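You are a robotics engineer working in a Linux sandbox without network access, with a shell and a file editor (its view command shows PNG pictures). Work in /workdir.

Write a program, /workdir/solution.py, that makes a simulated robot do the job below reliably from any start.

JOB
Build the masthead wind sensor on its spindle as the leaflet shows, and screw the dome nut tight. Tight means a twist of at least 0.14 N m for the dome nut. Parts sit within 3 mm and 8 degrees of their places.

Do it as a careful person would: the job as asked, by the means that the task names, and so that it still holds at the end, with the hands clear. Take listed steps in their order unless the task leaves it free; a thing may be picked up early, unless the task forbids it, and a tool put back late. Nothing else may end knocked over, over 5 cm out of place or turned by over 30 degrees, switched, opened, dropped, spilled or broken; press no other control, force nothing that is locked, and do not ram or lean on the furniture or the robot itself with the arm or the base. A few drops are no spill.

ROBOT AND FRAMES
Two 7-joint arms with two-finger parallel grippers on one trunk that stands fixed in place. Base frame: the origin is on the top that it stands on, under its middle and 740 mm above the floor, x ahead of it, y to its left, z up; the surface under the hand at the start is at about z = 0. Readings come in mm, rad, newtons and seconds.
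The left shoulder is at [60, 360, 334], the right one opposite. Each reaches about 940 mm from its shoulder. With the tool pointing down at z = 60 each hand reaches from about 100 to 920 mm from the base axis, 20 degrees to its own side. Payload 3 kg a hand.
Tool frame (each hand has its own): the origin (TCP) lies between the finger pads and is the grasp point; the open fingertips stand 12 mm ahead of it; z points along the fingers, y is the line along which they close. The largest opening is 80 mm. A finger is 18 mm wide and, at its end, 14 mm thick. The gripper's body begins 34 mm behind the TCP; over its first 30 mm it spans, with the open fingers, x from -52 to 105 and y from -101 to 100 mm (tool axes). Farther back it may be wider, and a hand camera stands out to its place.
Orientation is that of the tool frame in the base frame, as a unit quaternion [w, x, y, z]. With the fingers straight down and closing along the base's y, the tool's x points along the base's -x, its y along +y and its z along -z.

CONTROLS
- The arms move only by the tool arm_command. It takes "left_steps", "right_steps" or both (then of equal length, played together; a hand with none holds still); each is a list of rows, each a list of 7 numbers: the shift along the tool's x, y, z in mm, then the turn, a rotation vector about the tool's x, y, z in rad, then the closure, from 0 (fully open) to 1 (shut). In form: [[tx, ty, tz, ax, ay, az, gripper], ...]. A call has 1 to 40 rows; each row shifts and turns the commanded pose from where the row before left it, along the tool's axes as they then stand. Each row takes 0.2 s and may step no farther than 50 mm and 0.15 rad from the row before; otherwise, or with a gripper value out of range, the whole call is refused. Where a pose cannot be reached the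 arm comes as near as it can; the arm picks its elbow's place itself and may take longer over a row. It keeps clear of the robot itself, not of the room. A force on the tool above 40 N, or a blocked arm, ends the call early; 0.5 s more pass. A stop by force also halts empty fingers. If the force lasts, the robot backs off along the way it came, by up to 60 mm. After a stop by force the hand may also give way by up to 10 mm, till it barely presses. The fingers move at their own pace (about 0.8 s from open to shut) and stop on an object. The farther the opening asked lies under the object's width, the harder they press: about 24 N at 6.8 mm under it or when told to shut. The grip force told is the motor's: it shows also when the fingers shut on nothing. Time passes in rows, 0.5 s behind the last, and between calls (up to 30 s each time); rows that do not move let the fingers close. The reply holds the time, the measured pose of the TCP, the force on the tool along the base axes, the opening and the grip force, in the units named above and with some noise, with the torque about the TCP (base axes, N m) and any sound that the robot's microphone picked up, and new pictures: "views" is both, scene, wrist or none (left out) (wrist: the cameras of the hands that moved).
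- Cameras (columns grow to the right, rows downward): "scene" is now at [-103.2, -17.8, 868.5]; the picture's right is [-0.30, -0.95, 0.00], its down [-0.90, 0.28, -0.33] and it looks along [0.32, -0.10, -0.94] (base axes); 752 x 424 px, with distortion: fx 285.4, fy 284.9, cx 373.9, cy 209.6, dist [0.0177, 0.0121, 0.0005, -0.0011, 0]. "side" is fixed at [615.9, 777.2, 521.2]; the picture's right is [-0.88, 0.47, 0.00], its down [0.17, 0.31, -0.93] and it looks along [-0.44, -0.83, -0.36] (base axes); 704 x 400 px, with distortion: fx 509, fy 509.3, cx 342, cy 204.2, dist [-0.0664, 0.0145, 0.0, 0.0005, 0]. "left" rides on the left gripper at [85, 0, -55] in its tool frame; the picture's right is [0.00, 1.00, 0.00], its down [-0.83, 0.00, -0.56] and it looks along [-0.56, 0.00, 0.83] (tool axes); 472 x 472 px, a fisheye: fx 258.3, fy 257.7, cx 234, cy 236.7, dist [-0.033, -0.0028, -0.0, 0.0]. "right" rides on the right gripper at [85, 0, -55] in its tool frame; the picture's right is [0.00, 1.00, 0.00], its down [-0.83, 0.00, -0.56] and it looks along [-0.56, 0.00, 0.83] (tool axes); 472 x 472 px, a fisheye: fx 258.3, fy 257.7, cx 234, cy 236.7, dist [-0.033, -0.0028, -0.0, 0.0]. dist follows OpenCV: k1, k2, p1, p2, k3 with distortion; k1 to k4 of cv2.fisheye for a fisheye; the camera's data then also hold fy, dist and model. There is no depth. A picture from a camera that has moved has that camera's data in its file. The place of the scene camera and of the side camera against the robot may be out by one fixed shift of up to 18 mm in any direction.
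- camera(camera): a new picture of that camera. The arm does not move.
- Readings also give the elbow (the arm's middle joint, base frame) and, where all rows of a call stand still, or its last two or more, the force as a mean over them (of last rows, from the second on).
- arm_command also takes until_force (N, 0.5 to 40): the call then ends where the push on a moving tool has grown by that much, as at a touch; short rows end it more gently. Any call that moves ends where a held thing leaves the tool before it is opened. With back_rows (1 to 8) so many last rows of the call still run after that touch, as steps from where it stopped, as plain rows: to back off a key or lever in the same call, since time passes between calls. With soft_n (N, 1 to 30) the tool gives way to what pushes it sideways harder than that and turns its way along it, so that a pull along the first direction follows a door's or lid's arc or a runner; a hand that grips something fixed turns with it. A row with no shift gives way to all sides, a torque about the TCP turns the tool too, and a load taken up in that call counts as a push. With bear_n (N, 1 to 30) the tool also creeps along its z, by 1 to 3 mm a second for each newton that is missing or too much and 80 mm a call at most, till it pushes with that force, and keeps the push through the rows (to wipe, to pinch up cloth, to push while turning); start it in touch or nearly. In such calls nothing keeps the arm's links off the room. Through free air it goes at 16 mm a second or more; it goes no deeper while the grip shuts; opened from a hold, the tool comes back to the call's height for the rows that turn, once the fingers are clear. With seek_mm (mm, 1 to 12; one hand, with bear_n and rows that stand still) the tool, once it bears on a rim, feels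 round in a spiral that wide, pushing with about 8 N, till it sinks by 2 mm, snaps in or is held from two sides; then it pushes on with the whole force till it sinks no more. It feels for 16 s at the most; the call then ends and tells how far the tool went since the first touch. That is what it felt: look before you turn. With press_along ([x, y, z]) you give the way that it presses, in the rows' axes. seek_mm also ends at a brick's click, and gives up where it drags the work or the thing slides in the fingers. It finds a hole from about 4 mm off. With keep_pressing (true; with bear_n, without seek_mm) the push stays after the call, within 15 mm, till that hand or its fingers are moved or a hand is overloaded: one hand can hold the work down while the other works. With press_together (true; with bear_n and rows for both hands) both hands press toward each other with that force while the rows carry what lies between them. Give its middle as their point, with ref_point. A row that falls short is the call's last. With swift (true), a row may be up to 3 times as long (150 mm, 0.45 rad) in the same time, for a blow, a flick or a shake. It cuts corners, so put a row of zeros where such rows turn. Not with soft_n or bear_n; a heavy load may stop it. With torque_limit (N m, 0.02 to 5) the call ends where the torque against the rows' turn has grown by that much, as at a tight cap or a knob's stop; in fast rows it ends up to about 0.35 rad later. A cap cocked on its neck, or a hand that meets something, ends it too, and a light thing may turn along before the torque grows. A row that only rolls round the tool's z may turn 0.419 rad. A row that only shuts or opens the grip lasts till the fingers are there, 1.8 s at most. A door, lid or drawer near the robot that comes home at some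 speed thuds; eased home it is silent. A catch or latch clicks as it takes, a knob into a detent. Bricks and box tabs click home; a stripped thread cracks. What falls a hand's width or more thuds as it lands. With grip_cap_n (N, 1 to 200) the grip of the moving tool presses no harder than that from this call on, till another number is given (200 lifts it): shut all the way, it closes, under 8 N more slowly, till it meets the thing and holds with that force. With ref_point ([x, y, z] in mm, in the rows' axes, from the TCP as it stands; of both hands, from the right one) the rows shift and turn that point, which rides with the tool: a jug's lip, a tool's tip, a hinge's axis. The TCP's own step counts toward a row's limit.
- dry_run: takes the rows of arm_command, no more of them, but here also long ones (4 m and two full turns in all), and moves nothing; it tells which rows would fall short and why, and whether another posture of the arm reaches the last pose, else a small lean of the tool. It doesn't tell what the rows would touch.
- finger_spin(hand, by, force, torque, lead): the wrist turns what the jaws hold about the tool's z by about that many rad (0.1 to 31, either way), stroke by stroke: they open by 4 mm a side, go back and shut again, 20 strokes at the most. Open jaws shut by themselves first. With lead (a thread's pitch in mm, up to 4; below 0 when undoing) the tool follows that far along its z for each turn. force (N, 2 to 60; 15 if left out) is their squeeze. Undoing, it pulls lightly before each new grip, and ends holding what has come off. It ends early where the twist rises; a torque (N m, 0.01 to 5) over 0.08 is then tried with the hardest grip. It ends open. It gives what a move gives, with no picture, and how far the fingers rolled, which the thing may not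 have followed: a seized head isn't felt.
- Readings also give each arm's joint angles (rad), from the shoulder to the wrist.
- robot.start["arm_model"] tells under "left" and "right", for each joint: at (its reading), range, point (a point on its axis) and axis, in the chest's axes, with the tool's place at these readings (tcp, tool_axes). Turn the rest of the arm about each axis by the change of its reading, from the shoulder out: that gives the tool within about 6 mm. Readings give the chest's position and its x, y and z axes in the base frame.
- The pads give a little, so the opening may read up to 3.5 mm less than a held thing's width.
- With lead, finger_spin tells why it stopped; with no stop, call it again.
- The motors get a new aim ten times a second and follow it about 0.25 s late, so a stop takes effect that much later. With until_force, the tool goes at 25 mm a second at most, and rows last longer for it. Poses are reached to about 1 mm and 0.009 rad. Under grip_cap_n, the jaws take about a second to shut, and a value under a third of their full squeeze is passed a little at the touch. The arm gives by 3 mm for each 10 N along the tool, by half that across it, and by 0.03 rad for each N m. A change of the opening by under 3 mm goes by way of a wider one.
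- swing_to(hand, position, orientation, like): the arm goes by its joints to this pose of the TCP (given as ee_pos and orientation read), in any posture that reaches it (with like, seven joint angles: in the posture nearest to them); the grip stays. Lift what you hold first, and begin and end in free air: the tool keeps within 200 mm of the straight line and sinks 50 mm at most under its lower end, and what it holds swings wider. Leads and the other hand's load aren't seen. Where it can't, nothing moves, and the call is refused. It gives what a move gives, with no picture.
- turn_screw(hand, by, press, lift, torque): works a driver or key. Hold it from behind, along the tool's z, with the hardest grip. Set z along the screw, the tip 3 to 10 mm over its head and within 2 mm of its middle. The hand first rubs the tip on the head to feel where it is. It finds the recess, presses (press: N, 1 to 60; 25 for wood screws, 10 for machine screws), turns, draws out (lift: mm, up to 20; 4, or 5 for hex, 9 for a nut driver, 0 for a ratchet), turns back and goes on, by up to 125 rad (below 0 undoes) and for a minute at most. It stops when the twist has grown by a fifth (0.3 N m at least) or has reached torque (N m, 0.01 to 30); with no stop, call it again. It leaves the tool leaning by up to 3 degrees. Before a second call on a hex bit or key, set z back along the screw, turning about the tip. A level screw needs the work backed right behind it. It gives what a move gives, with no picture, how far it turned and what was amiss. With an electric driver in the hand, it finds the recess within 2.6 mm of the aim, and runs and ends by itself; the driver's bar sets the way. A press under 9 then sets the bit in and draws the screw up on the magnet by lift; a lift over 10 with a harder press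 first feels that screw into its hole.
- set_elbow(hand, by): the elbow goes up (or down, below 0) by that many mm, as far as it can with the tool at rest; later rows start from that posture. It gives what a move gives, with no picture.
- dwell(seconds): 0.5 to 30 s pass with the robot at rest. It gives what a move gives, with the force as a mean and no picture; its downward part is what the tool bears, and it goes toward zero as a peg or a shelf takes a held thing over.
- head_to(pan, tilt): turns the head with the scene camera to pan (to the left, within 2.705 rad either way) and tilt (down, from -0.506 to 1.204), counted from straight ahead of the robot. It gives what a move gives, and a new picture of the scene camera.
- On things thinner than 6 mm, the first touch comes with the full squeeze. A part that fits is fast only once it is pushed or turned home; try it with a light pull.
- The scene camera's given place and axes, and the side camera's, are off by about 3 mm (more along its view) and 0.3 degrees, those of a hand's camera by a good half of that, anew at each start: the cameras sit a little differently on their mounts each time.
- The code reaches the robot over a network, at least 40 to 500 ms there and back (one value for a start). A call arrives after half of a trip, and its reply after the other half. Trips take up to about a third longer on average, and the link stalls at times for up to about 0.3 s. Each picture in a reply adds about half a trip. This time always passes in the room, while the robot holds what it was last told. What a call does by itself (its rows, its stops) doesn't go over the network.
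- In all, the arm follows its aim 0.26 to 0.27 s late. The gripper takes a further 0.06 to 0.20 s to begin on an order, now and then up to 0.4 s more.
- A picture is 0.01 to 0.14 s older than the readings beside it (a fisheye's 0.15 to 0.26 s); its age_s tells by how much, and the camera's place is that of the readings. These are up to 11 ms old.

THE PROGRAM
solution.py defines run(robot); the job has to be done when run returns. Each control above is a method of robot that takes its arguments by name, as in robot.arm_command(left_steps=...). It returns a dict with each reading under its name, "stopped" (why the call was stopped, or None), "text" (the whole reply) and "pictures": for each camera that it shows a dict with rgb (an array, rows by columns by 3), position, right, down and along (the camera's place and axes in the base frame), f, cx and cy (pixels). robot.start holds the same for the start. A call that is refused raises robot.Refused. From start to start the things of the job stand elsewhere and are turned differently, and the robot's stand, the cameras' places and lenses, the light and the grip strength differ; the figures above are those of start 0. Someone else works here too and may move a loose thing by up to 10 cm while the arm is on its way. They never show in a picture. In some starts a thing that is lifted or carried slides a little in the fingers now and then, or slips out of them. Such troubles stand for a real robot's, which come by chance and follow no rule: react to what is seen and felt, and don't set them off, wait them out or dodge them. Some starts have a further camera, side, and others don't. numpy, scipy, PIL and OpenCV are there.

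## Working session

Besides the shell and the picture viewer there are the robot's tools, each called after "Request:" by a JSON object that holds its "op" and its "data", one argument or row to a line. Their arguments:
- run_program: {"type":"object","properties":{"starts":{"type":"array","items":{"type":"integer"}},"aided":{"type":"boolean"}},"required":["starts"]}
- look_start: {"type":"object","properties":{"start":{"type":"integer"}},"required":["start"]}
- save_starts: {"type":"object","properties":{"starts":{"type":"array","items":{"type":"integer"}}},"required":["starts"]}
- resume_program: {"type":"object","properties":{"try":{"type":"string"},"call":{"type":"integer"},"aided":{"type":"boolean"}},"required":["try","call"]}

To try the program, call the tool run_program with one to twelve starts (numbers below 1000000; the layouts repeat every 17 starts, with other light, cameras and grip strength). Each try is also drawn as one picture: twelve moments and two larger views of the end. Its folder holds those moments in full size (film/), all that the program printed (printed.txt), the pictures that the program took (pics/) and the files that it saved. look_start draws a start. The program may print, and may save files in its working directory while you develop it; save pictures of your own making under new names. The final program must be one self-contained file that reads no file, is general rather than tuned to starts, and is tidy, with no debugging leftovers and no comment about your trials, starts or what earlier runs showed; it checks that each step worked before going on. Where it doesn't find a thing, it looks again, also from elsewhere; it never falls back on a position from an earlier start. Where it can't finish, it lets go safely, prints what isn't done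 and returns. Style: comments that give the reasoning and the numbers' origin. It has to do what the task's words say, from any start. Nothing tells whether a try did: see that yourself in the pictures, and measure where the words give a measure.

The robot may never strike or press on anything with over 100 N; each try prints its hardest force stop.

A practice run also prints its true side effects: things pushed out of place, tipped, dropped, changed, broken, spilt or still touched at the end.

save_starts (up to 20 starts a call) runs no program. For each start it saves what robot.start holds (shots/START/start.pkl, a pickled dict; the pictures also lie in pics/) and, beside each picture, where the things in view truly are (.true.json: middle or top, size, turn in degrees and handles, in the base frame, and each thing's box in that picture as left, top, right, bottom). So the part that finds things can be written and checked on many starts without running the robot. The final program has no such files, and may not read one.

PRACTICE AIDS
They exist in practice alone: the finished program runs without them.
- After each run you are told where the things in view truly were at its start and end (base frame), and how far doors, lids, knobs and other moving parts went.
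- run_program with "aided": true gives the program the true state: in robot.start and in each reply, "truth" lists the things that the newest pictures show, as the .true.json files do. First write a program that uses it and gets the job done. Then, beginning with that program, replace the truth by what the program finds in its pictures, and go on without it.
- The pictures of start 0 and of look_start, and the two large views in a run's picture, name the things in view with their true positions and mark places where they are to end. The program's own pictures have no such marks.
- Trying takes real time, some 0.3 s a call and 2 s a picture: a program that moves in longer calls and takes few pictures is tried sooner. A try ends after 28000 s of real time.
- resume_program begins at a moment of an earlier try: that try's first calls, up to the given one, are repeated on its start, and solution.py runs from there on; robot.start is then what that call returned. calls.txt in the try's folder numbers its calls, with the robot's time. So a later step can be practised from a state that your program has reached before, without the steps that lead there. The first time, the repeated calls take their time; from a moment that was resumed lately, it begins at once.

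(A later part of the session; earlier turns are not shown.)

Request:
{"op": "run_program", "data": {
  "starts": [112,113,114,115,116,119]
}}

```text
start 112: the program ran to its end; ended at 1020 s after 490 calls; force stops 0; side effects: none; picture: runs/054_start112/film.png
truly, at the start (base frame, mm): vane hub middle [160.0, 190.0, 15.0], turned 1.0 degrees; spacer collar middle [375.0, 196.0, 8.0], turned -28.0 degrees; cup hub middle [202.0, 36.0, 15.0], turned 126.0 degrees; tail fin middle [318.0, 372.0, 34.0], turned 0.0 degrees; nose weight middle [331.0, -14.0, 7.0], turned 37.0 degrees; cup arm middle [367.0, -60.0, 7.0], turned -168.0 degrees; cup arm middle [417.0, -321.0, 7.0], turned 19.0 degrees; cup arm middle [425.0, 89.0, 7.0], turned 23.0 degrees; dome nut middle [214.0, -90.0, 11.0], turned 72.0 degrees; leaflet middle [615.0, 41.0, 133.0], turned -98.0 degrees
truly, at the end (base frame, mm): vane hub middle [320.0, 80.0, 77.0], turned 92.0 degrees; spacer collar middle [320.0, 80.0, 99.0], turned -155.0 degrees; cup hub middle [320.0, 80.0, 122.0], turned -175.0 degrees; tail fin middle [317.0, 152.0, 88.0], turned 92.0 degrees; nose weight middle [321.0, 43.0, 80.0], turned -88.0 degrees; cup arm middle [343.0, 116.0, 130.0], turned 65.0 degrees; cup arm middle [340.0, 42.0, 130.0], turned -55.0 degrees; cup arm middle [277.0, 82.0, 130.0], turned -175.0 degrees; dome nut middle [320.0, 80.0, 147.0], turned 34.0 degrees
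The vane hub is mounted.
The nose weight is mounted.
The tail fin is mounted.
Setback: the spacer collar is not where it was
The spacer collar is mounted.
The cup hub is mounted.
The cup arm 1 is mounted.
The cup arm 2 is mounted.
The cup arm 3 is mounted.
The sensor is built; the dome nut is tight at 0.34 N m.

start 113: the program ran to its end; ended at 1028 s after 409 calls; force stops 0; side effects: none; picture: runs/054_start113/film.png
truly, at the start (base frame, mm): vane hub middle [300.0, 150.0, 15.0], turned 167.0 degrees; spacer collar middle [87.0, -55.0, 8.0], turned -99.0 degrees; cup hub middle [311.0, -227.0, 15.0], turned 75.0 degrees; tail fin middle [268.0, 272.0, 34.0], turned 0.0 degrees; nose weight middle [388.0, 6.0, 7.0], turned -141.0 degrees; cup arm middle [260.0, -161.0, 7.0], turned 4.0 degrees; cup arm middle [413.0, -97.0, 7.0], turned 27.0 degrees; cup arm middle [113.0, -182.0, 7.0], turned 67.0 degrees; dome nut middle [392.0, 102.0, 11.0], turned -73.0 degrees; leaflet middle [578.0, 91.0, 133.0], turned -95.0 degrees
truly, at the end (base frame, mm): vane hub middle [270.0, -20.0, 77.0], turned 95.0 degrees; spacer collar middle [270.0, -20.0, 99.0], turned -60.0 degrees; cup hub middle [270.0, -20.0, 122.0], turned 60.0 degrees; tail fin middle [263.0, 52.0, 88.0], turned 95.0 degrees; nose weight middle [273.0, -58.0, 80.0], turned -85.0 degrees; cup arm middle [287.0, -60.0, 130.0], turned -60.0 degrees; cup arm middle [228.0, -14.0, 130.0], turned 180.0 degrees; cup arm middle [297.0, 14.0, 130.0], turned 60.0 degrees; dome nut middle [270.0, -20.0, 147.0], turned -72.0 degrees
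The vane hub is mounted.
The nose weight is mounted.
The tail fin is mounted.
The spacer collar is mounted.
The cup hub is mounted.
The cup arm 1 is mounted.
The cup arm 2 is mounted.
The cup arm 3 is mounted.
The sensor is built; the dome nut is tight at 0.38 N m.

start 114: the program ran to its end; ended at 869 s after 444 calls; force stops 0; side effects: none; picture: runs/054_start114/film.png
truly, at the start (base frame, mm): vane hub middle [155.0, 46.0, 15.0], turned -151.0 degrees; spacer collar middle [321.0, -107.0, 8.0], turned 32.0 degrees; cup hub middle [192.0, -217.0, 15.0], turned 115.0 degrees; tail fin middle [268.0, 322.0, 34.0], turned 0.0 degrees; nose weight middle [378.0, 77.0, 7.0], turned -4.0 degrees; cup arm middle [234.0, -46.0, 7.0], turned -154.0 degrees; cup arm middle [139.0, -69.0, 7.0], turned -76.0 degrees; cup arm middle [441.0, -139.0, 7.0], turned 86.0 degrees; dome nut middle [98.0, 124.0, 11.0], turned -7.0 degrees; leaflet middle [596.0, -44.0, 133.0], turned -97.0 degrees
truly, at the end (base frame, mm): vane hub middle [270.0, 30.0, 77.0], turned -91.0 degrees; spacer collar middle [270.0, 30.0, 99.0], turned -48.0 degrees; cup hub middle [270.0, 30.0, 122.0], turned 61.0 degrees; tail fin middle [272.0, 103.0, 88.0], turned 89.0 degrees; nose weight middle [269.0, -7.0, 80.0], turned -91.0 degrees; cup arm middle [287.0, -9.0, 130.0], turned -59.0 degrees; cup arm middle [41.0, -165.0, 7.0], turned 45.0 degrees; cup arm middle [227.0, 35.0, 130.0], turned -179.0 degrees; dome nut middle [98.0, 124.0, 11.0], turned -7.0 degrees
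The vane hub is mounted.
The nose weight is mounted.
The tail fin is mounted.
The spacer collar is mounted.
The cup hub is mounted.
The cup arm 1 is mounted.
Setback: the cup arm 2 slipped in the fingers
The cup arm 2 is mounted.
ValueError: matmul: Input operand 0 does not have enough dimensions (has 0, gufunc core with signature (n?,k),(k,m?)->(n?,m?) requires 1)
ValueError: matmul: Input operand 0 does not have enough dimensions (has 0, gufunc core with signature (n?,k),(k,m?)->(n?,m?) requires 1)
ValueError: matmul: Input operand 0 does not have enough dimensions (has 0, gufunc core with signature (n?,k),(k,m?)->(n?,m?) requires 1)
ValueError: matmul: Input operand 0 does not have enough dimensions (has 0, gufunc core with signature (n?,k),(k,m?)->(n?,m?) requires 1)
ValueError: matmul: Input operand 0 does not have enough dimensions (has 0, gufunc core with signature (n?,k),(k,m?)->(n?,m?) requires 1)
ValueError: matmul: Input operand 0 does not have enough dimensions (has 0, gufunc core with signature (n?,k),(k,m?)->(n?,m?) requires 1)
ValueError: matmul: Input operand 0 does not have enough dimensions (has 0, gufunc core with signature (n?,k),(k,m?)->(n?,m?) requires 1)
ValueError: matmul: Input operand 0 does not have enough dimensions (has 0, gufunc core with signature (n?,k),(k,m?)->(n?,m?) requires 1)
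ValueError: matmul: Input operand 0 does not have enough dimensions (has 0, gufunc core with signature (n?,k),(k,m?)->(n?,m?) requires 1)
ValueError: matmul: Input operand 0 does not have enough dimensions (has 0, gufunc core with signature (n?,k),(k,m?)->(n?,m?) requires 1)
ValueError: matmul: Input operand 0 does not have enough dimensions (has 0, gufunc core with signature (n?,k),(k,m?)->(n?,m?) requires 1)
ValueError: matmul: Input operand 0 does not have enough dimensions (has 0, gufunc core with signature (n?,k),(k,m?)->(n?,m?) requires 1)
ValueError: matmul: Input operand 0 does not have enough dimensions (has 0, gufunc core with signature (n?,k),(k,m?)->(n?,m?) requires 1)
ValueError: matmul: Input operand 0 does not have enough dimensions (has 0, gufunc core with signature (n?,k),(k,m?)->(n?,m?) requires 1)
Not done: mounting the cup arm 3, mounting the dome nut, tightening the dome nut.

start 115: the program ran to its end; ended at 1129 s after 519 calls; force stops 0; side effects: none; picture: runs/054_start115/film.png
truly, at the start (base frame, mm): vane hub middle [207.0, 142.0, 15.0], turned 164.0 degrees; spacer collar middle [470.0, 313.0, 8.0], turned 133.0 degrees; cup hub middle [320.0, 196.0, 15.0], turned -73.0 degrees; tail fin middle [318.0, 322.0, 34.0], turned 0.0 degrees; nose weight middle [127.0, 237.0, 7.0], turned -126.0 degrees; cup arm middle [247.0, -54.0, 7.0], turned 80.0 degrees; cup arm middle [115.0, 58.0, 7.0], turned -123.0 degrees; cup arm middle [386.0, -77.0, 7.0], turned -80.0 degrees; dome nut middle [296.0, 115.0, 11.0], turned -109.0 degrees; leaflet middle [648.0, 7.0, 133.0], turned -87.0 degrees
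truly, at the end (base frame, mm): vane hub middle [320.0, 30.0, 77.0], turned -94.0 degrees; spacer collar middle [320.0, 30.0, 99.0], turned 56.0 degrees; cup hub middle [320.0, 30.0, 122.0], turned -62.0 degrees; tail fin middle [325.0, 102.0, 88.0], turned 86.0 degrees; nose weight middle [318.0, -8.0, 80.0], turned -94.0 degrees; cup arm middle [278.0, 37.0, 130.0], turned 178.0 degrees; cup arm middle [336.0, -10.0, 130.0], turned -62.0 degrees; cup arm middle [347.0, 64.0, 130.0], turned 58.0 degrees; dome nut middle [320.0, 30.0, 147.0], turned -109.0 degrees
The vane hub is mounted.
The nose weight is mounted.
The tail fin is mounted.
The spacer collar is mounted.
The cup hub is mounted.
The cup arm 1 is mounted.
The cup arm 2 is mounted.
The cup arm 3 is mounted.
The sensor is built; the dome nut is tight at 0.42 N m.

start 116: the program ran to its end; ended at 1223 s after 569 calls; force stops 0; side effects: none; picture: runs/054_start116/film.png
truly, at the start (base frame, mm): vane hub middle [398.0, 318.0, 15.0], turned 174.0 degrees; spacer collar middle [155.0, 138.0, 8.0], turned -129.0 degrees; cup hub middle [157.0, 241.0, 15.0], turned 42.0 degrees; tail fin middle [268.0, 422.0, 34.0], turned 0.0 degrees; nose weight middle [311.0, 112.0, 10.0], turned 136.0 degrees; cup arm middle [329.0, 16.0, 7.0], turned 46.0 degrees; cup arm middle [186.0, -252.0, 7.0], turned -60.0 degrees; cup arm middle [416.0, 81.0, 7.0], turned 94.0 degrees; dome nut middle [196.0, -7.0, 11.0], turned -57.0 degrees; leaflet middle [549.0, 84.0, 133.0], turned -88.0 degrees
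truly, at the end (base frame, mm): vane hub middle [270.0, 130.0, 77.0], turned 89.0 degrees; spacer collar middle [270.0, 130.0, 99.0], turned -91.0 degrees; cup hub middle [270.0, 130.0, 122.0], turned 59.0 degrees; tail fin middle [271.0, 202.0, 88.0], turned 89.0 degrees; nose weight middle [270.0, 92.0, 80.0], turned -91.0 degrees; cup arm middle [286.0, 90.0, 130.0], turned -61.0 degrees; cup arm middle [227.0, 135.0, 130.0], turned 179.0 degrees; cup arm middle [297.0, 164.0, 130.0], turned 59.0 degrees; dome nut middle [270.0, 130.0, 147.0], turned -56.0 degrees
The vane hub is mounted.
The nose weight is mounted.
Setback: the tail fin is not where it was
The tail fin is mounted.
The spacer collar is mounted.
The cup hub is mounted.
The cup arm 1 is mounted.
The cup arm 2 is mounted.
The cup arm 3 is mounted.
The sensor is built; the dome nut is tight at 0.40 N m.

start 119: the program ran to its end; ended at 1079 s after 449 calls; force stops 0; side effects: none; picture: runs/054_start119/film.png
truly, at the start (base frame, mm): vane hub middle [87.0, 25.0, 15.0], turned 118.0 degrees; spacer collar middle [91.0, 165.0, 8.0], turned 43.0 degrees; cup hub middle [317.0, -32.0, 15.0], turned -93.0 degrees; tail fin middle [218.0, 272.0, 34.0], turned 0.0 degrees; nose weight middle [278.0, 140.0, 7.0], turned 136.0 degrees; cup arm middle [306.0, -355.0, 7.0], turned -5.0 degrees; cup arm middle [302.0, -181.0, 7.0], turned 70.0 degrees; cup arm middle [82.0, -108.0, 7.0], turned 153.0 degrees; dome nut middle [165.0, -161.0, 11.0], turned -70.0 degrees; leaflet middle [470.0, 33.0, 133.0], turned -88.0 degrees
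truly, at the end (base frame, mm): vane hub middle [220.0, -20.0, 77.0], turned 91.0 degrees; spacer collar middle [220.0, -20.0, 99.0], turned 8.0 degrees; cup hub middle [220.0, -20.0, 122.0], turned -60.0 degrees; tail fin middle [218.0, 52.0, 88.0], turned 91.0 degrees; nose weight middle [221.0, -58.0, 80.0], turned -89.0 degrees; cup arm middle [236.0, -60.0, 130.0], turned -60.0 degrees; cup arm middle [246.0, 14.0, 130.0], turned 60.0 degrees; cup arm middle [177.0, -15.0, 130.0], turned 180.0 degrees; dome nut middle [220.0, -20.0, 147.0], turned -30.0 degrees
The vane hub is mounted.
The nose weight is mounted.
The tail fin is mounted.
The spacer collar is mounted.
The cup hub is mounted.
The cup arm 1 is mounted.
The cup arm 2 is mounted.
The cup arm 3 is mounted.
The sensor is built; the dome nut is tight at 0.76 N m.
```

View /workdir/runs/054_start114/film.png

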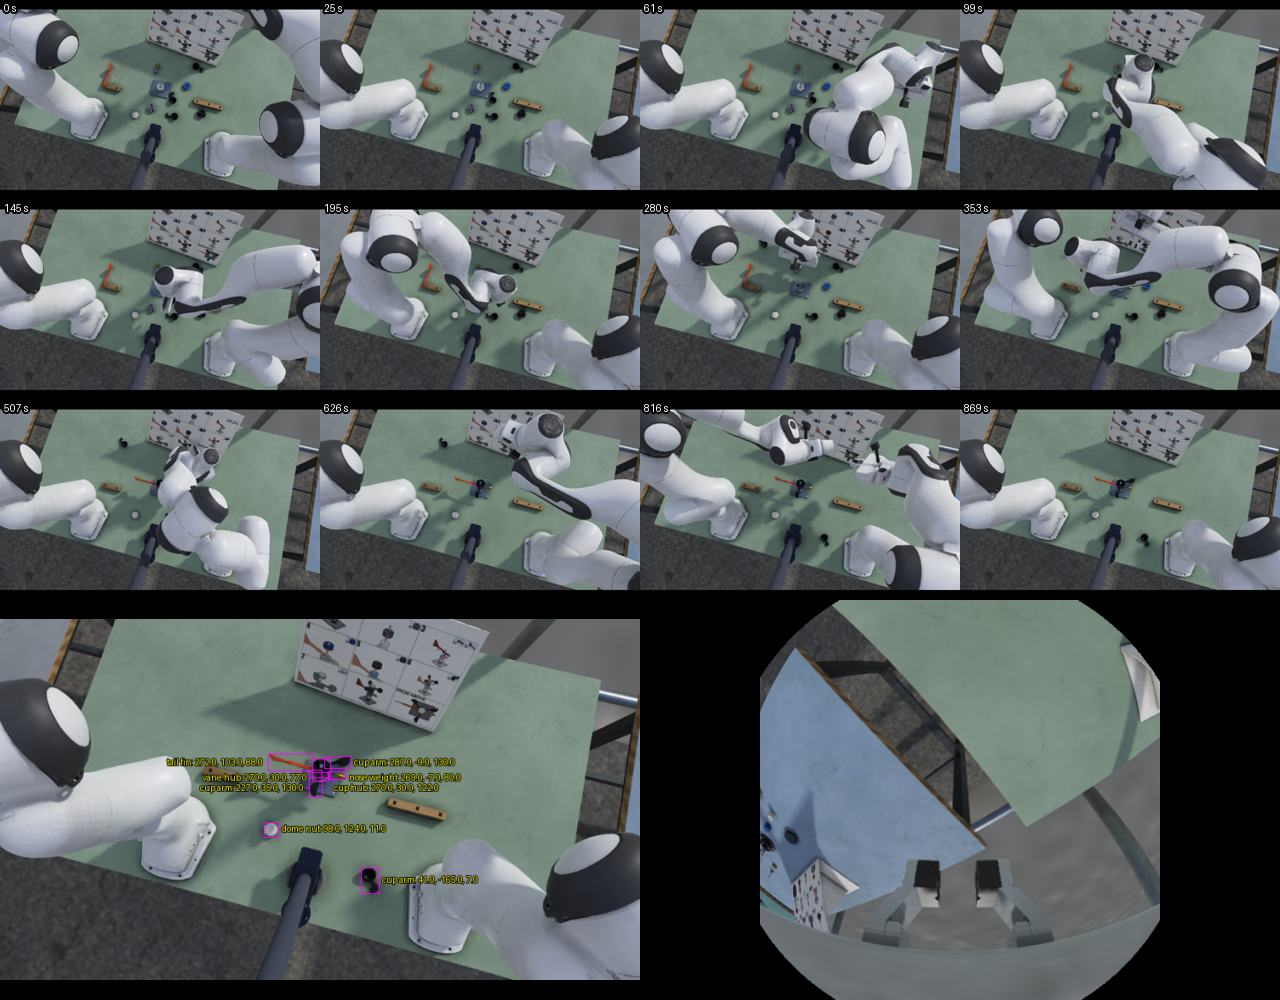

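```bash
cd /workdir && ls runs/054_start114; tail -40 runs/054_start114/calls.txt | cut -c1-200; ls runs/054_start114/pics | tail -20; cat dev/keep/src_v4/f_hands.py
```

```text
calls.txt
film
film.png
pics
printed.txt
solution.py
405 793.6 s dwell
406 793.9 s camera
407 795.0 s arm_command
408 799.0 s arm_command
409 800.7 s arm_command
410 802.3 s arm_command
411 804.6 s swing_to
412 807.1 s swing_to
413 809.5 s swing_to
414 811.5 s arm_command
415 813.6 s swing_to
416 815.7 s swing_to
417 821.5 s arm_command
418 822.7 s dwell
419 823.0 s camera
420 823.3 s camera
421 826.0 s arm_command
422 828.4 s arm_command
423 829.5 s arm_command
424 830.7 s arm_command
425 833.9 s arm_command
426 836.2 s swing_to
427 838.5 s swing_to
428 840.7 s swing_to
429 843.8 s swing_to
430 847.0 s swing_to
431 849.5 s swing_to
432 850.8 s dwell
433 851.1 s camera
434 851.5 s camera
435 852.9 s arm_command
436 857.1 s arm_command
437 858.4 s arm_command
438 860.0 s arm_command
439 861.3 s dwell
440 861.6 s camera
441 862.0 s camera
442 865.2 s swing_to
443 867.2 s swing_to
444 869.3 s swing_to
440_right.json
440_right.png
446_left.json
446_left.png
450_left.json
450_left.png
454_left.json
454_left.png
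468_left.json
468_left.png
469_right.json
469_right.png
482_right.json
482_right.png
483_left.json
483_left.png
490_right.json
490_right.png
491_left.json
491_left.png
# ---------------------------------------------------------------------------------------------
# Grasps, and plans for taking a part up and bringing it somewhere
# ---------------------------------------------------------------------------------------------
HOVER = 45.          # mm over a grasp: the part is then in the middle of the hand's picture
PLAY = 5.            # mm between each open finger and the part; a part's place is known to about 1 mm
SQUEEZE = 2.         # mm by which a margin may be broken, slowly and by feel, where nothing else will do
SHOVE = 60.          # mm that a part is pushed: more than the fingers need beside it
STANDOFF = 170.      # mm that a hand backs away from a hand-over before it may swing freely


class Grasp(collections.namedtuple('Grasp', 'T width cost final skew', defaults=[0])):
    """T is the tool's pose in the part's frame. A part can be mounted only from a `final` grasp.
    With `skew` the fingers come down at a slant to a bar, and turn it by so many degrees as they shut."""

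    @property
    def opening(self):
        """At a slant, the finger's width (18 mm, and 3 to spare on each side) takes up room as well."""
        return self.width / np.cos(rad(self.skew)) + 24 * abs(np.tan(rad(self.skew))) + 2 * PLAY


# One end of a carry: the arm holds the part, which is at pose T. It comes straight from, and goes
# back to, the place in free air that the shift `away` leads to; there it has posture q.
Station = collections.namedtuple('Station', 'cost arm grasp T away q')
# Where the two stations are of different arms, the part changes hands at the meeting.
Plan = collections.namedtuple('Plan', 'pick setting meeting')


def fingertip_depth(lean):
    """The fingers end 12 mm ahead of the TCP and are 18 mm wide."""
    return 12 * abs(np.cos(rad(lean))) + 9 * abs(np.sin(rad(lean)))


def leaning(lean, flip):
    """The fingers down, leaning in their own plane; `flip` is 180 for the camera on the other side."""
    return turn(EY, lean) @ turn(EZ, flip) @ DOWN


def astride(x, tips, lean, flip, roll=0):
    """The fingers on both sides of a part's bar at x, down to the height `tips`."""
    height = tips + fingertip_depth(lean)
    place = shift(x + (height - BAR_AXIS[2]) * np.tan(rad(lean)), 0, height)
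    return about(BAR_AXIS, turn(EX, roll)) @ place @ leaning(lean, flip)


def end_to_end(rest, front, rear, lean, flip, cost=2.):
    """The fingers on two points of a part that rests so, their tips 1.5 mm over the bench."""
    front, rear = apply(rest, [front, rear])[:, :2]
    T = shift(*(front + rear) / 2, 1.5 + fingertip_depth(lean)) @ turn(EZ, heading(front - rear) + 90) @ leaning(lean, flip)
    return Grasp(inv(rest) @ T, norm(front - rear), cost + abs(lean) / 40, False)


def grasp_choices(kind):
    """All the grasps that come into question; places and widths follow from the part's sizes."""
    flips = (0, 180)
    if kind == 'cup arm':
        # It is mounted from above by its bar. It lies with that side sideways, so one hand takes it
        # across the cup's rim and passes it to the other. The rim feels like an octagon, with flats
        # 22.5 degrees off the bar; held there, it also leaves the other hand most room.
        def rim(roll, lean, flip):
            return shift(*CUP_MIDDLE) @ turn(EX, -90) @ turn(EZ, roll) @ up(2.5) @ leaning(lean, flip)

        # Where there is no room beside the cup, it is taken end to end and moved first. Upside down
        # its bowl gives no hold, but its peg lies flat on the bench.
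        (usual, upset), rears = RESTS[kind], np.array([(-4.4, 3.6, 4), (-4.4, 3.6, -PEG_LENGTH)])
        fronts = CUP_MIDDLE + CUP_RADIUS * unit(((CUP_MIDDLE - rears) @ usual[:2, :3].T) @ usual[:2, :3])
        holds = [(usual, fronts[0], rears[0], 2), (usual, fronts[1], rears[1], 3),
                 (upset, (4.4, 0, -PEG_LENGTH), (-4.4, 0, -PEG_LENGTH), 0.5), (upset, (-1, 0, 7.7), (-1, 0, -PEG_LENGTH), 1.5)]
        return ([end_to_end(*ends, lean, flip, cost) for *ends, cost in holds for lean in (0, 12, -12, 24, -24) for flip in flips]
                + [Grasp(astride(10, 1, lean, flip), 7.4, abs(lean) / 30, True) for lean in (0, -10, -20) for flip in flips]
                + [Grasp(rim(roll, lean, flip), 36.5, cost + abs(lean - 18) / 40, False)
                   for roll, cost in ((22.5, 0), (0, 0.3), (45, 0.7), (-22.5, 0.7), (-45, 1.2))
                   for lean in (0, 14, 28) for flip in flips])
    if kind == 'nose weight':
        # By the bar close to the peg, the fingertips just over the hub's deck. Lying on its side, it
        # is taken end to end or by the round weight, which leaves the bar to the other hand.
        return ([Grasp(astride(x, 1, lean, flip), 8., abs(lean) / 30 + flip / 400 + (14 - x) / 8, True)
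                 for x in (14, 10) for lean in (0, 12, 25, -10, -20) for flip in flips]
                + [Grasp(about(BAR_AXIS + 14 * EX, turn(RESTS[kind][0][2, :3], skew)) @ astride(14, -2, lean - 16.5, flip),
                         8., 2 + abs(skew) / 20, False, skew)
                   for skew in (25, -25, 50, -50) for lean in (0, 13, -13, 25, -25) for flip in flips]
                + [end_to_end(rest, (52.3, 0, 3.5), (-4.4, 0, 3.5), lean, flip)
                   for rest in RESTS[kind][1:] for lean in (0, 15, -15, 30, -30, 45, -45) for flip in flips]
                + [Grasp(astride(37, -2, lean, flip, roll), 14.5, 1 + abs(lean) / 40, False)
                   for roll in (0, 79, -79, 90, -90) for lean in (0, 15, 30, 45, -20) for flip in flips]
                + [Grasp(astride(16, 0.6, lean, flip, roll), 7.2, 1 + abs(lean) / 40, False)
                   for roll in (79, -79, 90, -90, 105, -105) for lean in (0, -15, -30) for flip in flips])
    if kind == 'tail fin':
        # Astride the bar, as near to the peg as the rack allows; by the blade if the arms get no nearer.
        return ([Grasp(astride(x, -5, lean, flip), 8., abs(lean) / 30 + flip / 400 + (x - 25) / 30, True)
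                 for x in (25, 40, 55) for lean in (0, 12, 24, -12) for flip in flips]
                + [Grasp(astride(90, 0, lean, flip), 2.4, 3 + abs(lean) / 40, True) for lean in (0, 20, 40) for flip in flips]
                + [Grasp(astride(x, 0.6, lean, flip, roll), 7., abs(lean) / 40, False)
                   for x in (25, 58) for roll in (90, -90) for lean in (0, 15, -15) for flip in flips])
    # Round parts are held across their drum. The two lowest sit so far down the spindle that it
    # would meet the palm; leaning by 42 degrees lets it pass between the palm and the camera. The
    # nut is held high, so that the fingers stay over the cups while they turn it.
    drum = SHAPES[kind].solids[0].corners
    best = {'cup hub': 0, 'dome nut': 0}.get(kind, 42)
    leans = (0, 20, 35, 42, 58, -25, -42, -58, 90, -90, 122, -122, 138, -138, 180)      # beyond 58, for a part that has toppled
    holds = [(lean, 6.5 if kind == 'dome nut' and lean == 0 else 1.8) for lean in leans]
    grasps = []
    for lean, tips in holds + [(-30, 5.), (-33, 8.)] + [(lean, 8.) for lean in (35, 42, 50) if kind in SOCKETS]:
        depth = tips + fingertip_depth(lean)
        height = depth if abs(lean) <= 90 else drum[:, 2].max() - depth
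        final = lean == 0 if kind == 'dome nut' else best * 0.8 <= lean < 60
        cost = min(abs(lean - best) / 40, 0.6) + 0.7 * (tips == 8)
        grasps += [Grasp(turn(EZ, a) @ up(height) @ DOWN @ turn(EY, lean), 2 * drum[:, 0].max(), cost, final)
                   for a in range(0, 360, 10)]
    return grasps


@functools.cache
def grasps_of(kind):
    """The choices in which the opened hand stays clear of the part itself."""
    room, high = Room(), up(1000)
    room.put(kind, apply(high, SHAPES[kind].cloud), 1.5)
    return [g for g in grasp_choices(kind) if room.hand_gap(high @ g.T, g.opening, far=1.)[0] > 0]


def hands_fit(giver, taker, margin=4.):
    """Whether the taker's hand stays clear of the giver's, open or shut, as it comes in along its
    fingers and the giver then leaves along its own."""
    room, high = Room(), up(1000)
    boxes = [box for opening in (giver.width, giver.opening) for box in zip(*hand_boxes(opening))]
    room.put('hand', apply(high @ giver.T, np.vstack([box_cloud(*np.c_[m - h, m + h], 5) for m, h in boxes])), margin)
    coming = [taker.T @ up(-d) for d in (0, 12, 25, 50)]
    leaving = [shift(*giver.T[:3, 2] * d) @ taker.T for d in (0, 12, 25, 50)]
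    return all(room.hand_gap(high @ np.array(T), opening, far=1.).min() > 0
               for T, opening in ((leaving, taker.width), (coming, taker.opening)))


class Planner(Watcher):
    def __init__(self, robot):
        super().__init__(robot)
        self.reserved = {}      # for each hub, the points that its arms will take up
        self.balked = []        # the tool poses that a hand was held up short of, in the present step

    def stroke(self, arm, q, *poses):
        """The postures along straight rows from posture q through the poses, if they are clear."""
        path = arm.follow(q, poses)
        return path if path is not None and self.arm_gap(arm, path, True).min() > 0 else None

    def stations(self, part, grasps, places, rise=None, touched=None, arms=None):
        """The ways to hold the part at these places, which are (pose, cost); the cheapest first. With
        `rise` the hand comes straight down by so many mm; on the bench it may also come along its
        fingers. `touched` names a thing that the fingertips come close to."""
        ways = [(g, T, cost, (rise or HOVER) * EZ) for g in grasps for T, cost in places if (T @ g.T)[2, 2] < -0.5]
        if rise is None and part.kind != 'tail fin':
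            ways += [(g, T, cost + 0.5, -HOVER * (T @ g.T)[:3, 2]) for g, T, cost, _ in ways if (T @ g.T)[2, 2] > -0.95]
        tools = np.reshape([T @ g.T for g, T, *_ in ways], (-1, 4, 4))
        away = np.reshape([shift(*way[3]) for way in ways], (-1, 4, 4))
        gap = np.full(len(ways), 8.)
        for opening in {g.opening for g in grasps}:
            i = [k for k, way in enumerate(ways) if way[0].opening == opening]
            for share in np.linspace(0, 1, int((rise or HOVER) / 15) + 1):
                moved = (np.eye(4) + share * (away[i] - np.eye(4))) @ tools[i]
                gap[i] = np.minimum(gap[i], self.room.hand_gap(moved, opening, (part.name, touched), 8.))
                i = [k for k in i if gap[k] > -SQUEEZE]
        # Within 6 mm and 12 degrees of where they were held up, the fingers would meet the same thing
        # again. Such a grasp is put off, and after a second time given up.
        balks = sum((norm((tools - T)[:, :3, 3], axis=1) < 6) & (np.abs(tools[:, :3, 1] @ T[:3, 1]) > np.cos(rad(12)))
                    for T in self.balked)
        costs = np.array([cost + g.cost for g, _, cost, _ in ways]) + (8 - gap) / 8 + 1.5 * np.maximum(0, -gap) + 3 * balks
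        free, found = np.flatnonzero((gap > -SQUEEZE) & (balks < 2)), []
        for arm in (arms or self.arms) if len(free) else ():
            for k, q, cost in zip(free, *self.postures(arm, away[free] @ tools[free], True)):
                grasp, T = ways[k][:2]
                found.append(Station(cost + costs[k] + max(0, -arm.side * T[1, 3]) / 300, arm, grasp, T, away[k], q))
        return sorted((s for s in found if np.isfinite(s.cost)), key=lambda s: s.cost)

    def works(self, station):
        """Whether the arm can go straight from the station's place in free air to the part."""
        return self.stroke(station.arm, station.q, station.T @ station.grasp.T) is not None

    def carry(self, picks, settings):
        """The best pick and setting that one hand can do in one grasp."""
        pairs = [(p, s) for p in picks for s in settings if p.arm is s.arm and p.grasp is s.grasp]
        pairs.sort(key=lambda pair: pair[0].cost + pair[1].cost + 0.15 * np.abs(pair[0].q - pair[1].q).max())
        return next((Plan(*pair, None) for pair in pairs[:40] if self.works(pair[0]) and self.works(pair[1])), None)

    def meeting(self, giver, given, taker, taken):
        """Where in the air the part can change hands: the giver's station, and the taker's posture
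        at its standoff. The hands come from their own sides and, as far as they can, from above."""
        left, right = [g.T[:3, 2] for g in ((given, taken) if giver is self.left else (taken, given))]
        y = unit(right - left)
        z = unit(-left - right) if angle(left, right) < 170 else unit(np.cross(y, given.T[:3, 1]))
        upright = pose([np.cross(y, z), y, z]) @ shift(*-given.T[:3, 3])
        wishes = self.random.uniform((200, -200, 150, -35, -80, -50), (480, 200, 300, 35, 30, 50), (400, 6))
        poses = np.array([shift(*w[:3]) @ turn(EZ, w[5]) @ turn(EX, w[3]) @ turn(EY, w[4]) @ upright for w in wishes])
        for grasp in (given, taken):
            for back in (0, STANDOFF / 2, STANDOFF):
                poses = poses[self.room.hand_gap(poses @ grasp.T @ up(-back), 60, far=21., floor=CRUISE) > 20]
        for batch in np.array_split(poses, len(poses) // 40 + 1)[:4] if len(poses) else ():
            (q1, cost1), (q2, cost2) = self.postures(giver, batch @ given.T, True), self.postures(taker, batch @ taken.T, True)
            cost = cost1 + cost2 + batch[:, 2, 3] / 150     # low, in case it should fall
            for k in [k for k in np.argsort(cost)[:8] if np.isfinite(cost[k])]:
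                out = self.stroke(giver, q1[k], batch[k] @ given.T @ up(-STANDOFF))
                back = self.stroke(taker, q2[k], batch[k] @ taken.T @ up(-STANDOFF))
                if out is not None and back is not None and min(giver.gap_beside(out, q2[k]), taker.gap_beside(back, q1[k])) > 0:
                    return Station(cost[k], giver, given, batch[k], np.eye(4), q1[k]), back[-1]
        return None

    def relay(self, picks, settings):
        """The best pick and setting by different hands, and their meeting."""
        pairs, fits, failed = [], {}, 0
        for arm in self.arms:
            gives, takes = [p for p in picks if p.arm is arm and not p.grasp.skew], [s for s in settings if s.arm is not arm]
            pairs += [(p, s) for p in gives[:40] for s in takes[:150]]
        for pick, setting in sorted(pairs, key=lambda pair: pair[0].cost + pair[1].cost):
            key = id(pick.grasp), id(setting.grasp)
            if key not in fits:
                fits[key] = hands_fit(pick.grasp, setting.grasp)
            if fits[key] and failed < 6 and self.works(pick) and self.works(setting):
                meeting = self.meeting(pick.arm, pick.grasp, setting.arm, setting.grasp)
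                if meeting:
                    return Plan(pick, setting, meeting)
                failed += 1
        return None

    def spare_places(self, part, rests):
        """(pose, cost) for laying the part down out of the way, within easy reach. The open fingers
        need room from everything; the hand's body, 103 mm to each side, only from what is tall.
        The poses are 3 mm high, for fingertips that stand out beyond the part; the rest is done by touch.
        The costs are a little random, so that a part that has to be moved again comes to lie another way."""
        spots = np.array([(x, y, 10.) for x in range(260, 561, 30) for y in range(-420, 421, 30)])
        points, _, tree = self.room.cloud((part.name,))
        tall = np.vstack([points[points[:, 2] > 35], *self.reserved.values()])
        room, headroom = tree.query(spots)[0], cKDTree(tall[:, :2]).query(spots[:, :2])[0]
        cost = np.maximum(0, 90 - room) / 25 + np.maximum(0, 140 - headroom) / 25 + norm(spots - (360, 0, 10), axis=1) / 200
        spots, cost, places = spots[room > 55], cost[room > 55], []
        for _ in range(min(4, len(spots))):
            k = cost.argmin()
            places += [(shift(*spots[k, :2], 3) @ turn(EZ, a) @ rest, cost[k] + extra + self.random.random())
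                       for rest, extra in rests for a in range(0, 360, 60)]
            cost = cost + 5 * (norm(spots - spots[k], axis=1) < 100)
        return places

    def plan_shove(self, part):
        """Where no grasp fits, the fingertips can still push the part toward open bench.
        Returns the station behind the part and the shift of the push, or None."""
        cloud, middle = apply(part.T, part.shape.cloud), part.middle * (1, 1, 0)
        _, margins, tree = self.room.cloud((part.name,))

        def room(points):
            d, j = tree.query(points)
            return (d - margins[j]).min()
        starts = []
        for a in range(0, 360, 15):
            frame = shift(*middle) @ turn(EZ, a)
            if all(room(cloud + d * frame[:3, 0]) > min(room(cloud), 1) - 1 for d in (8, 20, 40, SHOVE)):
                local = apply(inv(frame), cloud)
                behind = local[np.abs(local[:, 1]) < 24, 0].min() - 17
                end = middle + SHOVE * frame[:3, 0]
                cost = max(0, 110 - room(end[None] + 20 * EZ)) / 12 + max(0, norm((end - (360, 0, 0)) * (2, 1, 0)) - 360) / 12
                # On the bench or on the base plate; off the middle, where the mast leaves no room.
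                starts += [(frame @ shift(behind, y, h), cost + h / 5 + abs(y) / 8) for h in (0, 5) for y in (0, 12, -12)]
        # Pushing with the back of a finger, the hand has to start 8 mm farther off.
        holds = [Grasp(shift(-8 * (abs(a) > 45), 0, 1.5 + fingertip_depth(lean)) @ turn(EZ, a) @ leaning(lean, flip),
                       0., abs(a) / 60 + abs(lean) / 60, False)
                 for a in (0, 30, -30, 60, -60, 90) for lean in (0, 27, -27, 45, -45) for flip in (0, 180)]
        found = []
        for T, cost in sorted(starts, key=lambda start: start[1]):
            push, free = T[:3, 0] * (SHOVE + 8), holds
            for share in (1, 0, 0.3, 0.6):
                tools = shift(*push * share) @ T @ np.reshape([g.T for g in free], (-1, 4, 4))
                gaps = self.room.hand_gap(tools, 2 * PLAY, (part.name,) if share else ())
                free = [g for g, gap in zip(free, gaps) if gap > -SQUEEZE]
            for start in self.stations(part, free, [(T, cost)])[:4]:
                tool = T @ start.grasp.T
                out = np.array([shift(*push + start.away[:3, 3] * share) @ tool for share in (0, 0.5, 1)])
                if (self.room.hand_gap(out, 2 * PLAY, (part.name,)).min() > -SQUEEZE
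                        and self.stroke(start.arm, start.q, tool, *out) is not None):
                    found.append((start, shift(*push)))
            if len(found) > 12:
                break
        return min(found, key=lambda plan: plan[0].cost, default=None)
```

```bash
cd /workdir && cat dev/keep/src_v4/g_carry.py dev/keep/src_v4/a_geom.py
```

```text
# ---------------------------------------------------------------------------------------------
# Taking parts up, passing them from hand to hand, and laying them down
# ---------------------------------------------------------------------------------------------
GUARD = 8.          # N: ends a move that should meet nothing, far above the force's noise of 0.5 N
BAR = 10.           # mm: what is held narrower than this is held by flat sides
SEEN = 0.4          # the edge score of a thing in a close picture: 0.55 and more if it is there, under 0.3 if not


def squared(held):
    """Flat pads turn a bar square to themselves and take it into their middle."""
    face = max((s * held[:3, k] for k in range(3) for s in (1, -1)), key=lambda v: v[1])
    held = swivel(face, EY) @ held
    return shift(0, -apply(held, BAR_AXIS)[1], 0) @ held


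class Handler(Planner):
    def reach(self, arm, q, T):
        if not self.travel(arm, q, T):
            arm.unreached.append(q)
            raise Setback(f'no free way for the {arm.name} arm')

    def go_down(self, station, goal, part):
        """Go to the part by feel. At 15 mm a second the arm's lag of 0.27 s adds only about 13 N to a touch."""
        self.move(station.arm, goal, step=3, until_force=6)
        if apart(station.arm.T, goal)[0] > 2.5:
            station.arm.shunned.append(station.q)
            self.balked.append(goal)
            raise Setback(f'the hand was held up on its way to the {part.name}')

    def back_out(self, arm):
        self.glide(arm, arm.exit, step=15)
        arm.exit = None

    def shut_on(self, arm, part, T, grasp):
        """Close the fingers on the part, which is at pose T, and check that they have it."""
        self.grip(arm, 0)
        print('shut', arm.name, part.name, arm.opening, grasp.width, grasp.skew)  #D
        # The pads give by up to 3.5 mm. Shutting at a slant, they may catch the thick part next to the bar.
        if not grasp.width - 3.5 < arm.opening < grasp.width + (10 if grasp.skew else 2):
            self.grip(arm, grasp.opening)
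            raise Setback(f'the fingers did not close on the {part.name} as planned')
        arm.part, arm.held, arm.width = part, squared(inv(arm.T) @ T) if grasp.width < BAR else inv(arm.T) @ T, arm.opening
        self.set_part(part, None)

    def let_go(self, arm):
        part, arm.part = arm.part, None
        self.set_part(part, arm.T @ arm.held)
        part.sure = False
        self.grip(arm, arm.width + 2 * PLAY)

    def measure_held(self, arm, views):
        """Fit the held part anew; returns by how much it was off (mm, degrees). The pads keep it
        in the middle, but it can slide along them and pivot between them."""
        shape, T, blockers, axes = arm.part.shape, arm.T @ arm.held, self.blockers(), arm.T[:3, :3]
        sigma = (3, 0.01, 3, 0.01, 8, 0.01) if arm.width < BAR else (3, 1, 3, 3, 8, 3)
        found, score = fit(shape, T, views, sigma, COARSE + FINE, blockers, axes=axes)
        if score < 0.6 or apart(T, found, shape.mid)[0] > 2:
            slid = [arm.T @ shift(x, 0, z) @ turn(EY, a) @ arm.held
                    for a in (0, 15, -15, 35, -35) for x, z in ((0, 0), (6, 0), (-6, 0), (0, 6))]
            other, its_score = best_fit(shape, slid, views, sigma, blockers, axes=axes)
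            if evidence(shape, other, views, blockers) > 1.1 * evidence(shape, found, views, blockers):
                found, score = other, its_score
        print('held', arm.part.name, len(views), diff(inv(arm.T) @ found, arm.held), round(score, 2)); snap(self, 'held', views, [(shape, found)])  #D
        if score < SEEN:
            raise Setback(f'the {arm.part.name} is not seen in the hand')
        arm.held = inv(arm.T) @ found
        return apart(T, found, shape.mid)

    def take(self, part, pick):
        """Look at the part from right over it, go down to it by feel, and grip it."""
        arm, grasp = pick.arm, pick.grasp
        self.park(arm.other)
        self.grip(arm, grasp.opening)
        self.reach(arm, pick.q, pick.away @ pick.T @ grasp.T)
        # The part may have been moved since it was last seen; and only from here is it seen exactly.
        part.sure, views = False, self.pictures(arm)
        T, score = fit(part.shape, part.T, views, (4, 4, 0.5, 2, 2, 6), COARSE + FINE, self.blockers(part))
        print('hover', part.name, arm.name, diff(T, part.T), round(score, 2)); snap(self, 'hover', views, [(part.shape, T)])  #D
        if score < SEEN + 0.05 or apart(T, part.T, part.shape.mid)[0] > 5:
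            raise Setback(f'the {part.name} is not where it was')
        self.set_part(part, T)
        # The fit mustn't take the fingertips into the bench.
        goal = up(max(0, (pick.T @ grasp.T)[2, 3] - (T @ grasp.T)[2, 3])) @ T @ grasp.T
        arm.exit = pick.away @ goal
        self.glide(arm, arm.exit)
        self.go_down(pick, goal, part)
        self.shut_on(arm, part, about(goal[:3, 3], turn(EZ, grasp.skew)) @ T, grasp)

    def hand_over(self, part, station, standoff, grasp):
        """The taker stops 45 mm short, where both cameras see how the part sits in the giver's fingers."""
        giver, taker = station.arm, station.arm.other
        self.reach(giver, station.q, station.T @ station.grasp.T)
        self.grip(taker, grasp.opening)
        self.room.put(part.name, apply(giver.T @ giver.held, part.shape.cloud), 10)
        self.reach(taker, standoff, station.T @ grasp.T @ up(-STANDOFF))
        taker.exit = taker.aim
        self.glide(taker, giver.T @ giver.held @ grasp.T @ up(-45), until_force=GUARD)
        self.measure_held(giver, self.pictures(giver, taker))
        # If it has slid, the hands may no longer fit together as planned, but at another slant.
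        options = sorted((g for g in grasps_of(part.kind) if g.final and g.width == grasp.width and apart(g.T, grasp.T)[1] < 25),
                         key=lambda g: sum(apart(g.T, grasp.T)))
        grasp = next((g for g in options if hands_fit(station.grasp._replace(T=inv(giver.held)), g, 1.)), None)
        if grasp is None:
            raise Setback(f'the {part.name} sits too badly in the fingers to be passed on')
        self.glide(taker, giver.T @ giver.held @ grasp.T @ up(-35), until_force=GUARD)
        if not self.move(taker, giver.T @ giver.held @ grasp.T, step=5, until_force=4):
            raise Setback('the hands met on their way to each other')
        self.feel(giver)
        self.shut_on(taker, part, giver.T @ giver.held, grasp)
        giver.part, giver.exit, taker.exit = None, giver.aim @ up(-STANDOFF), None
        self.grip(giver, giver.width + 2 * PLAY)
        self.back_out(giver)

    def fetch(self, part, plan):
        """Bring the part into the hand and the grasp in which it is to be set down."""
        self.take(part, plan.pick)
        self.back_out(plan.pick.arm)
        if plan.meeting:
            self.hand_over(part, *plan.meeting, plan.setting.grasp)

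    def set_down(self, setting):
        """Lower the held part until it touches the bench, and let go."""
        arm, part = setting.arm, setting.arm.part
        self.park(arm.other)
        self.reach(arm, setting.q, setting.away @ setting.T @ setting.grasp.T)
        arm.exit = arm.aim
        lowest = apply(arm.aim @ arm.held, part.shape.corners)[:, 2].min()
        self.move(arm, up(-lowest - 2) @ arm.aim, step=5, until_force=3)
        self.let_go(arm)
        self.back_out(arm)

    def lay_down(self, arm):
        """Free the hand on open bench: in the way the part usually lies, or else as it hangs."""
        part, grasp = arm.part, Grasp(inv(arm.held), arm.width, 0., False)
        self.room.forget(part.name)
        rests = [(rest, k / 2) for k, rest in enumerate(RESTS[part.kind]) if (part.kind, k) != ('tail fin', 0)]
        rests.append((lying(part.shape, pose((DOWN @ arm.held)[:3, :3])), 2))
        for height in (0, 8):       # where it has slid, the fingertips may stand out farther beyond it
            places = self.spare_places(part, [(up(height) @ T, cost) for T, cost in rests])
            for setting in filter(self.works, self.stations(part, [grasp], places, HOVER, arms=[arm])[:10]):
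                return self.set_down(setting)
        raise Setback(f'no place to lay the {part.name} down')

    def shove(self, part, start, push):
        """Go down behind the part and push it along the bench; a loose part takes under 1 N."""
        arm, tool = start.arm, start.T @ start.grasp.T
        self.park(arm.other)
        self.grip(arm, 2 * PLAY)
        self.reach(arm, start.q, start.away @ tool)
        arm.exit, part.sure = arm.aim, False
        self.go_down(start, tool, part)
        self.move(arm, push @ tool, step=5, until_force=8)
        self.set_part(part, shift(*(arm.T - tool)[:2, 3], 0) @ part.T)
        arm.exit = start.away @ arm.aim
        self.back_out(arm)

    def locate(self, part):
        """Look for the part round where it was last known, and then over the whole bench."""
        if part.T is not None:
            self.set_part(part, laid_flat(part.kind, part.T) if part.middle[2] > 45 else part.T)
        if part.T is None or not self.inspect(part):
            self.search(self.loose_parts())
            if part.T is None or not self.inspect(part):
                raise Setback(f'the {part.name} is not to be found')
        return True
"""Builds the masthead wind sensor on its spindle, in the leaflet's order, and tightens the dome nut.

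All measuring is done with the two hand cameras: colours tell roughly where a thing lies, and its
shape is then fitted to the edges in the pictures. The base, seen from several sides, tells how the
cameras sit on the hands. For each part a grasp is planned from which it can go straight down into
its place; if no one hand can do that, the part changes hands or is laid down anew. It is lined up
in both cameras, lowered by feel, and looked at after it is let go. When a step fails, the hands are
freed, the part is looked for again, and the step is planned anew.

The layers, each built on the one before: Mover (arms), Watcher (cameras), Planner (grasps),
Handler (carrying), Builder (the job). Lengths are in mm; angles are in degrees, save for joint
angles and rotation vectors. A cost only ranks choices, and 1 is about one slight drawback.
"""
import collections
import functools
import heapq

import cv2
import numpy as np
from scipy.spatial import cKDTree
from scipy.spatial.transform import Rotation

# ---------------------------------------------------------------------------------------------
# Poses, as 4 x 4 matrices, and clouds of points on simple bodies
# ---------------------------------------------------------------------------------------------
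rad, deg, norm = np.radians, np.degrees, np.linalg.norm
EX, EY, EZ = np.eye(3)


def unit(v):
    v = np.asarray(v, float)
    return v / (norm(v, axis=-1, keepdims=True) + 1e-12)


def rot(v):
    return cv2.Rodrigues(np.asarray(v, float))[0]


def rotvec(R):
    return Rotation.from_matrix(R).as_rotvec()


def pose(R, p=(0, 0, 0)):
    T = np.eye(4)
    T[:3, :3], T[:3, 3] = R, p
    return T


def shift(x, y, z):
    return pose(np.eye(3), (x, y, z))


def up(height):
    return shift(0, 0, height)


def turn(axis, degrees):
    return pose(rot(np.asarray(axis, float) * rad(degrees)))


def twist(v):
    """The pose of a 6-vector: a shift and a rotation vector."""
    return pose(rot(v[3:]), v[:3])


def inv(T):
    return pose(T[:3, :3].T, -T[:3, :3].T @ T[:3, 3])


def apply(T, points):
    return np.asarray(points, float) @ T[:3, :3].T + T[:3, 3]


def heading(v):
    return deg(np.arctan2(v[1], v[0]))


def wrap(a, period=360.):
    return (a + period / 2) % period - period / 2


def angle(a, b):
    return deg(np.arccos(np.clip(unit(a) @ unit(b), -1, 1)))


def swivel(a, b):
    """The smallest turn that takes direction a to direction b."""
    return turn(unit(np.cross(a, b) + 1e-9 * EX), angle(a, b))


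def apart(A, B, point=(0, 0, 0)):
    """How far a point of a thing lies apart in two poses (mm), and the angle between them (degrees)."""
    return norm(apply(A, point) - apply(B, point)), deg(norm(rotvec(A[:3, :3].T @ B[:3, :3])))


def about(point, T):
    """The turn T, about that point instead of the origin."""
    return shift(*point) @ T @ shift(*-np.asarray(point, float))


def box_cloud(x, y, z, step):
    grid = [np.linspace(a, b, max(2, int(np.ceil((b - a) / step)) + 1)) for a, b in (x, y, z)]
    P = np.stack(np.meshgrid(*grid, indexing='ij'), -1)
    inner = np.zeros(P.shape[:3], bool)
    inner[1:-1, 1:-1, 1:-1] = True
    return P[~inner]


def tube_cloud(a, b, radius, step):
    a, b = np.asarray(a, float), np.asarray(b, float)
    R = swivel(EZ, b - a)[:3, :3]

    def ring(r):
        t = np.linspace(0, 2 * np.pi, max(4, int(np.ceil(2 * np.pi * r / step))), endpoint=False)
        return r * np.c_[np.cos(t), np.sin(t), 0 * t] @ R.T
    wall = [ring(radius) + c for c in np.linspace(a, b, int(np.ceil(norm(b - a) / step)) + 1)]
    return np.vstack(wall + [ring(r) + c for r in np.arange(radius - step, 0, -step) for c in (a, b)])
```

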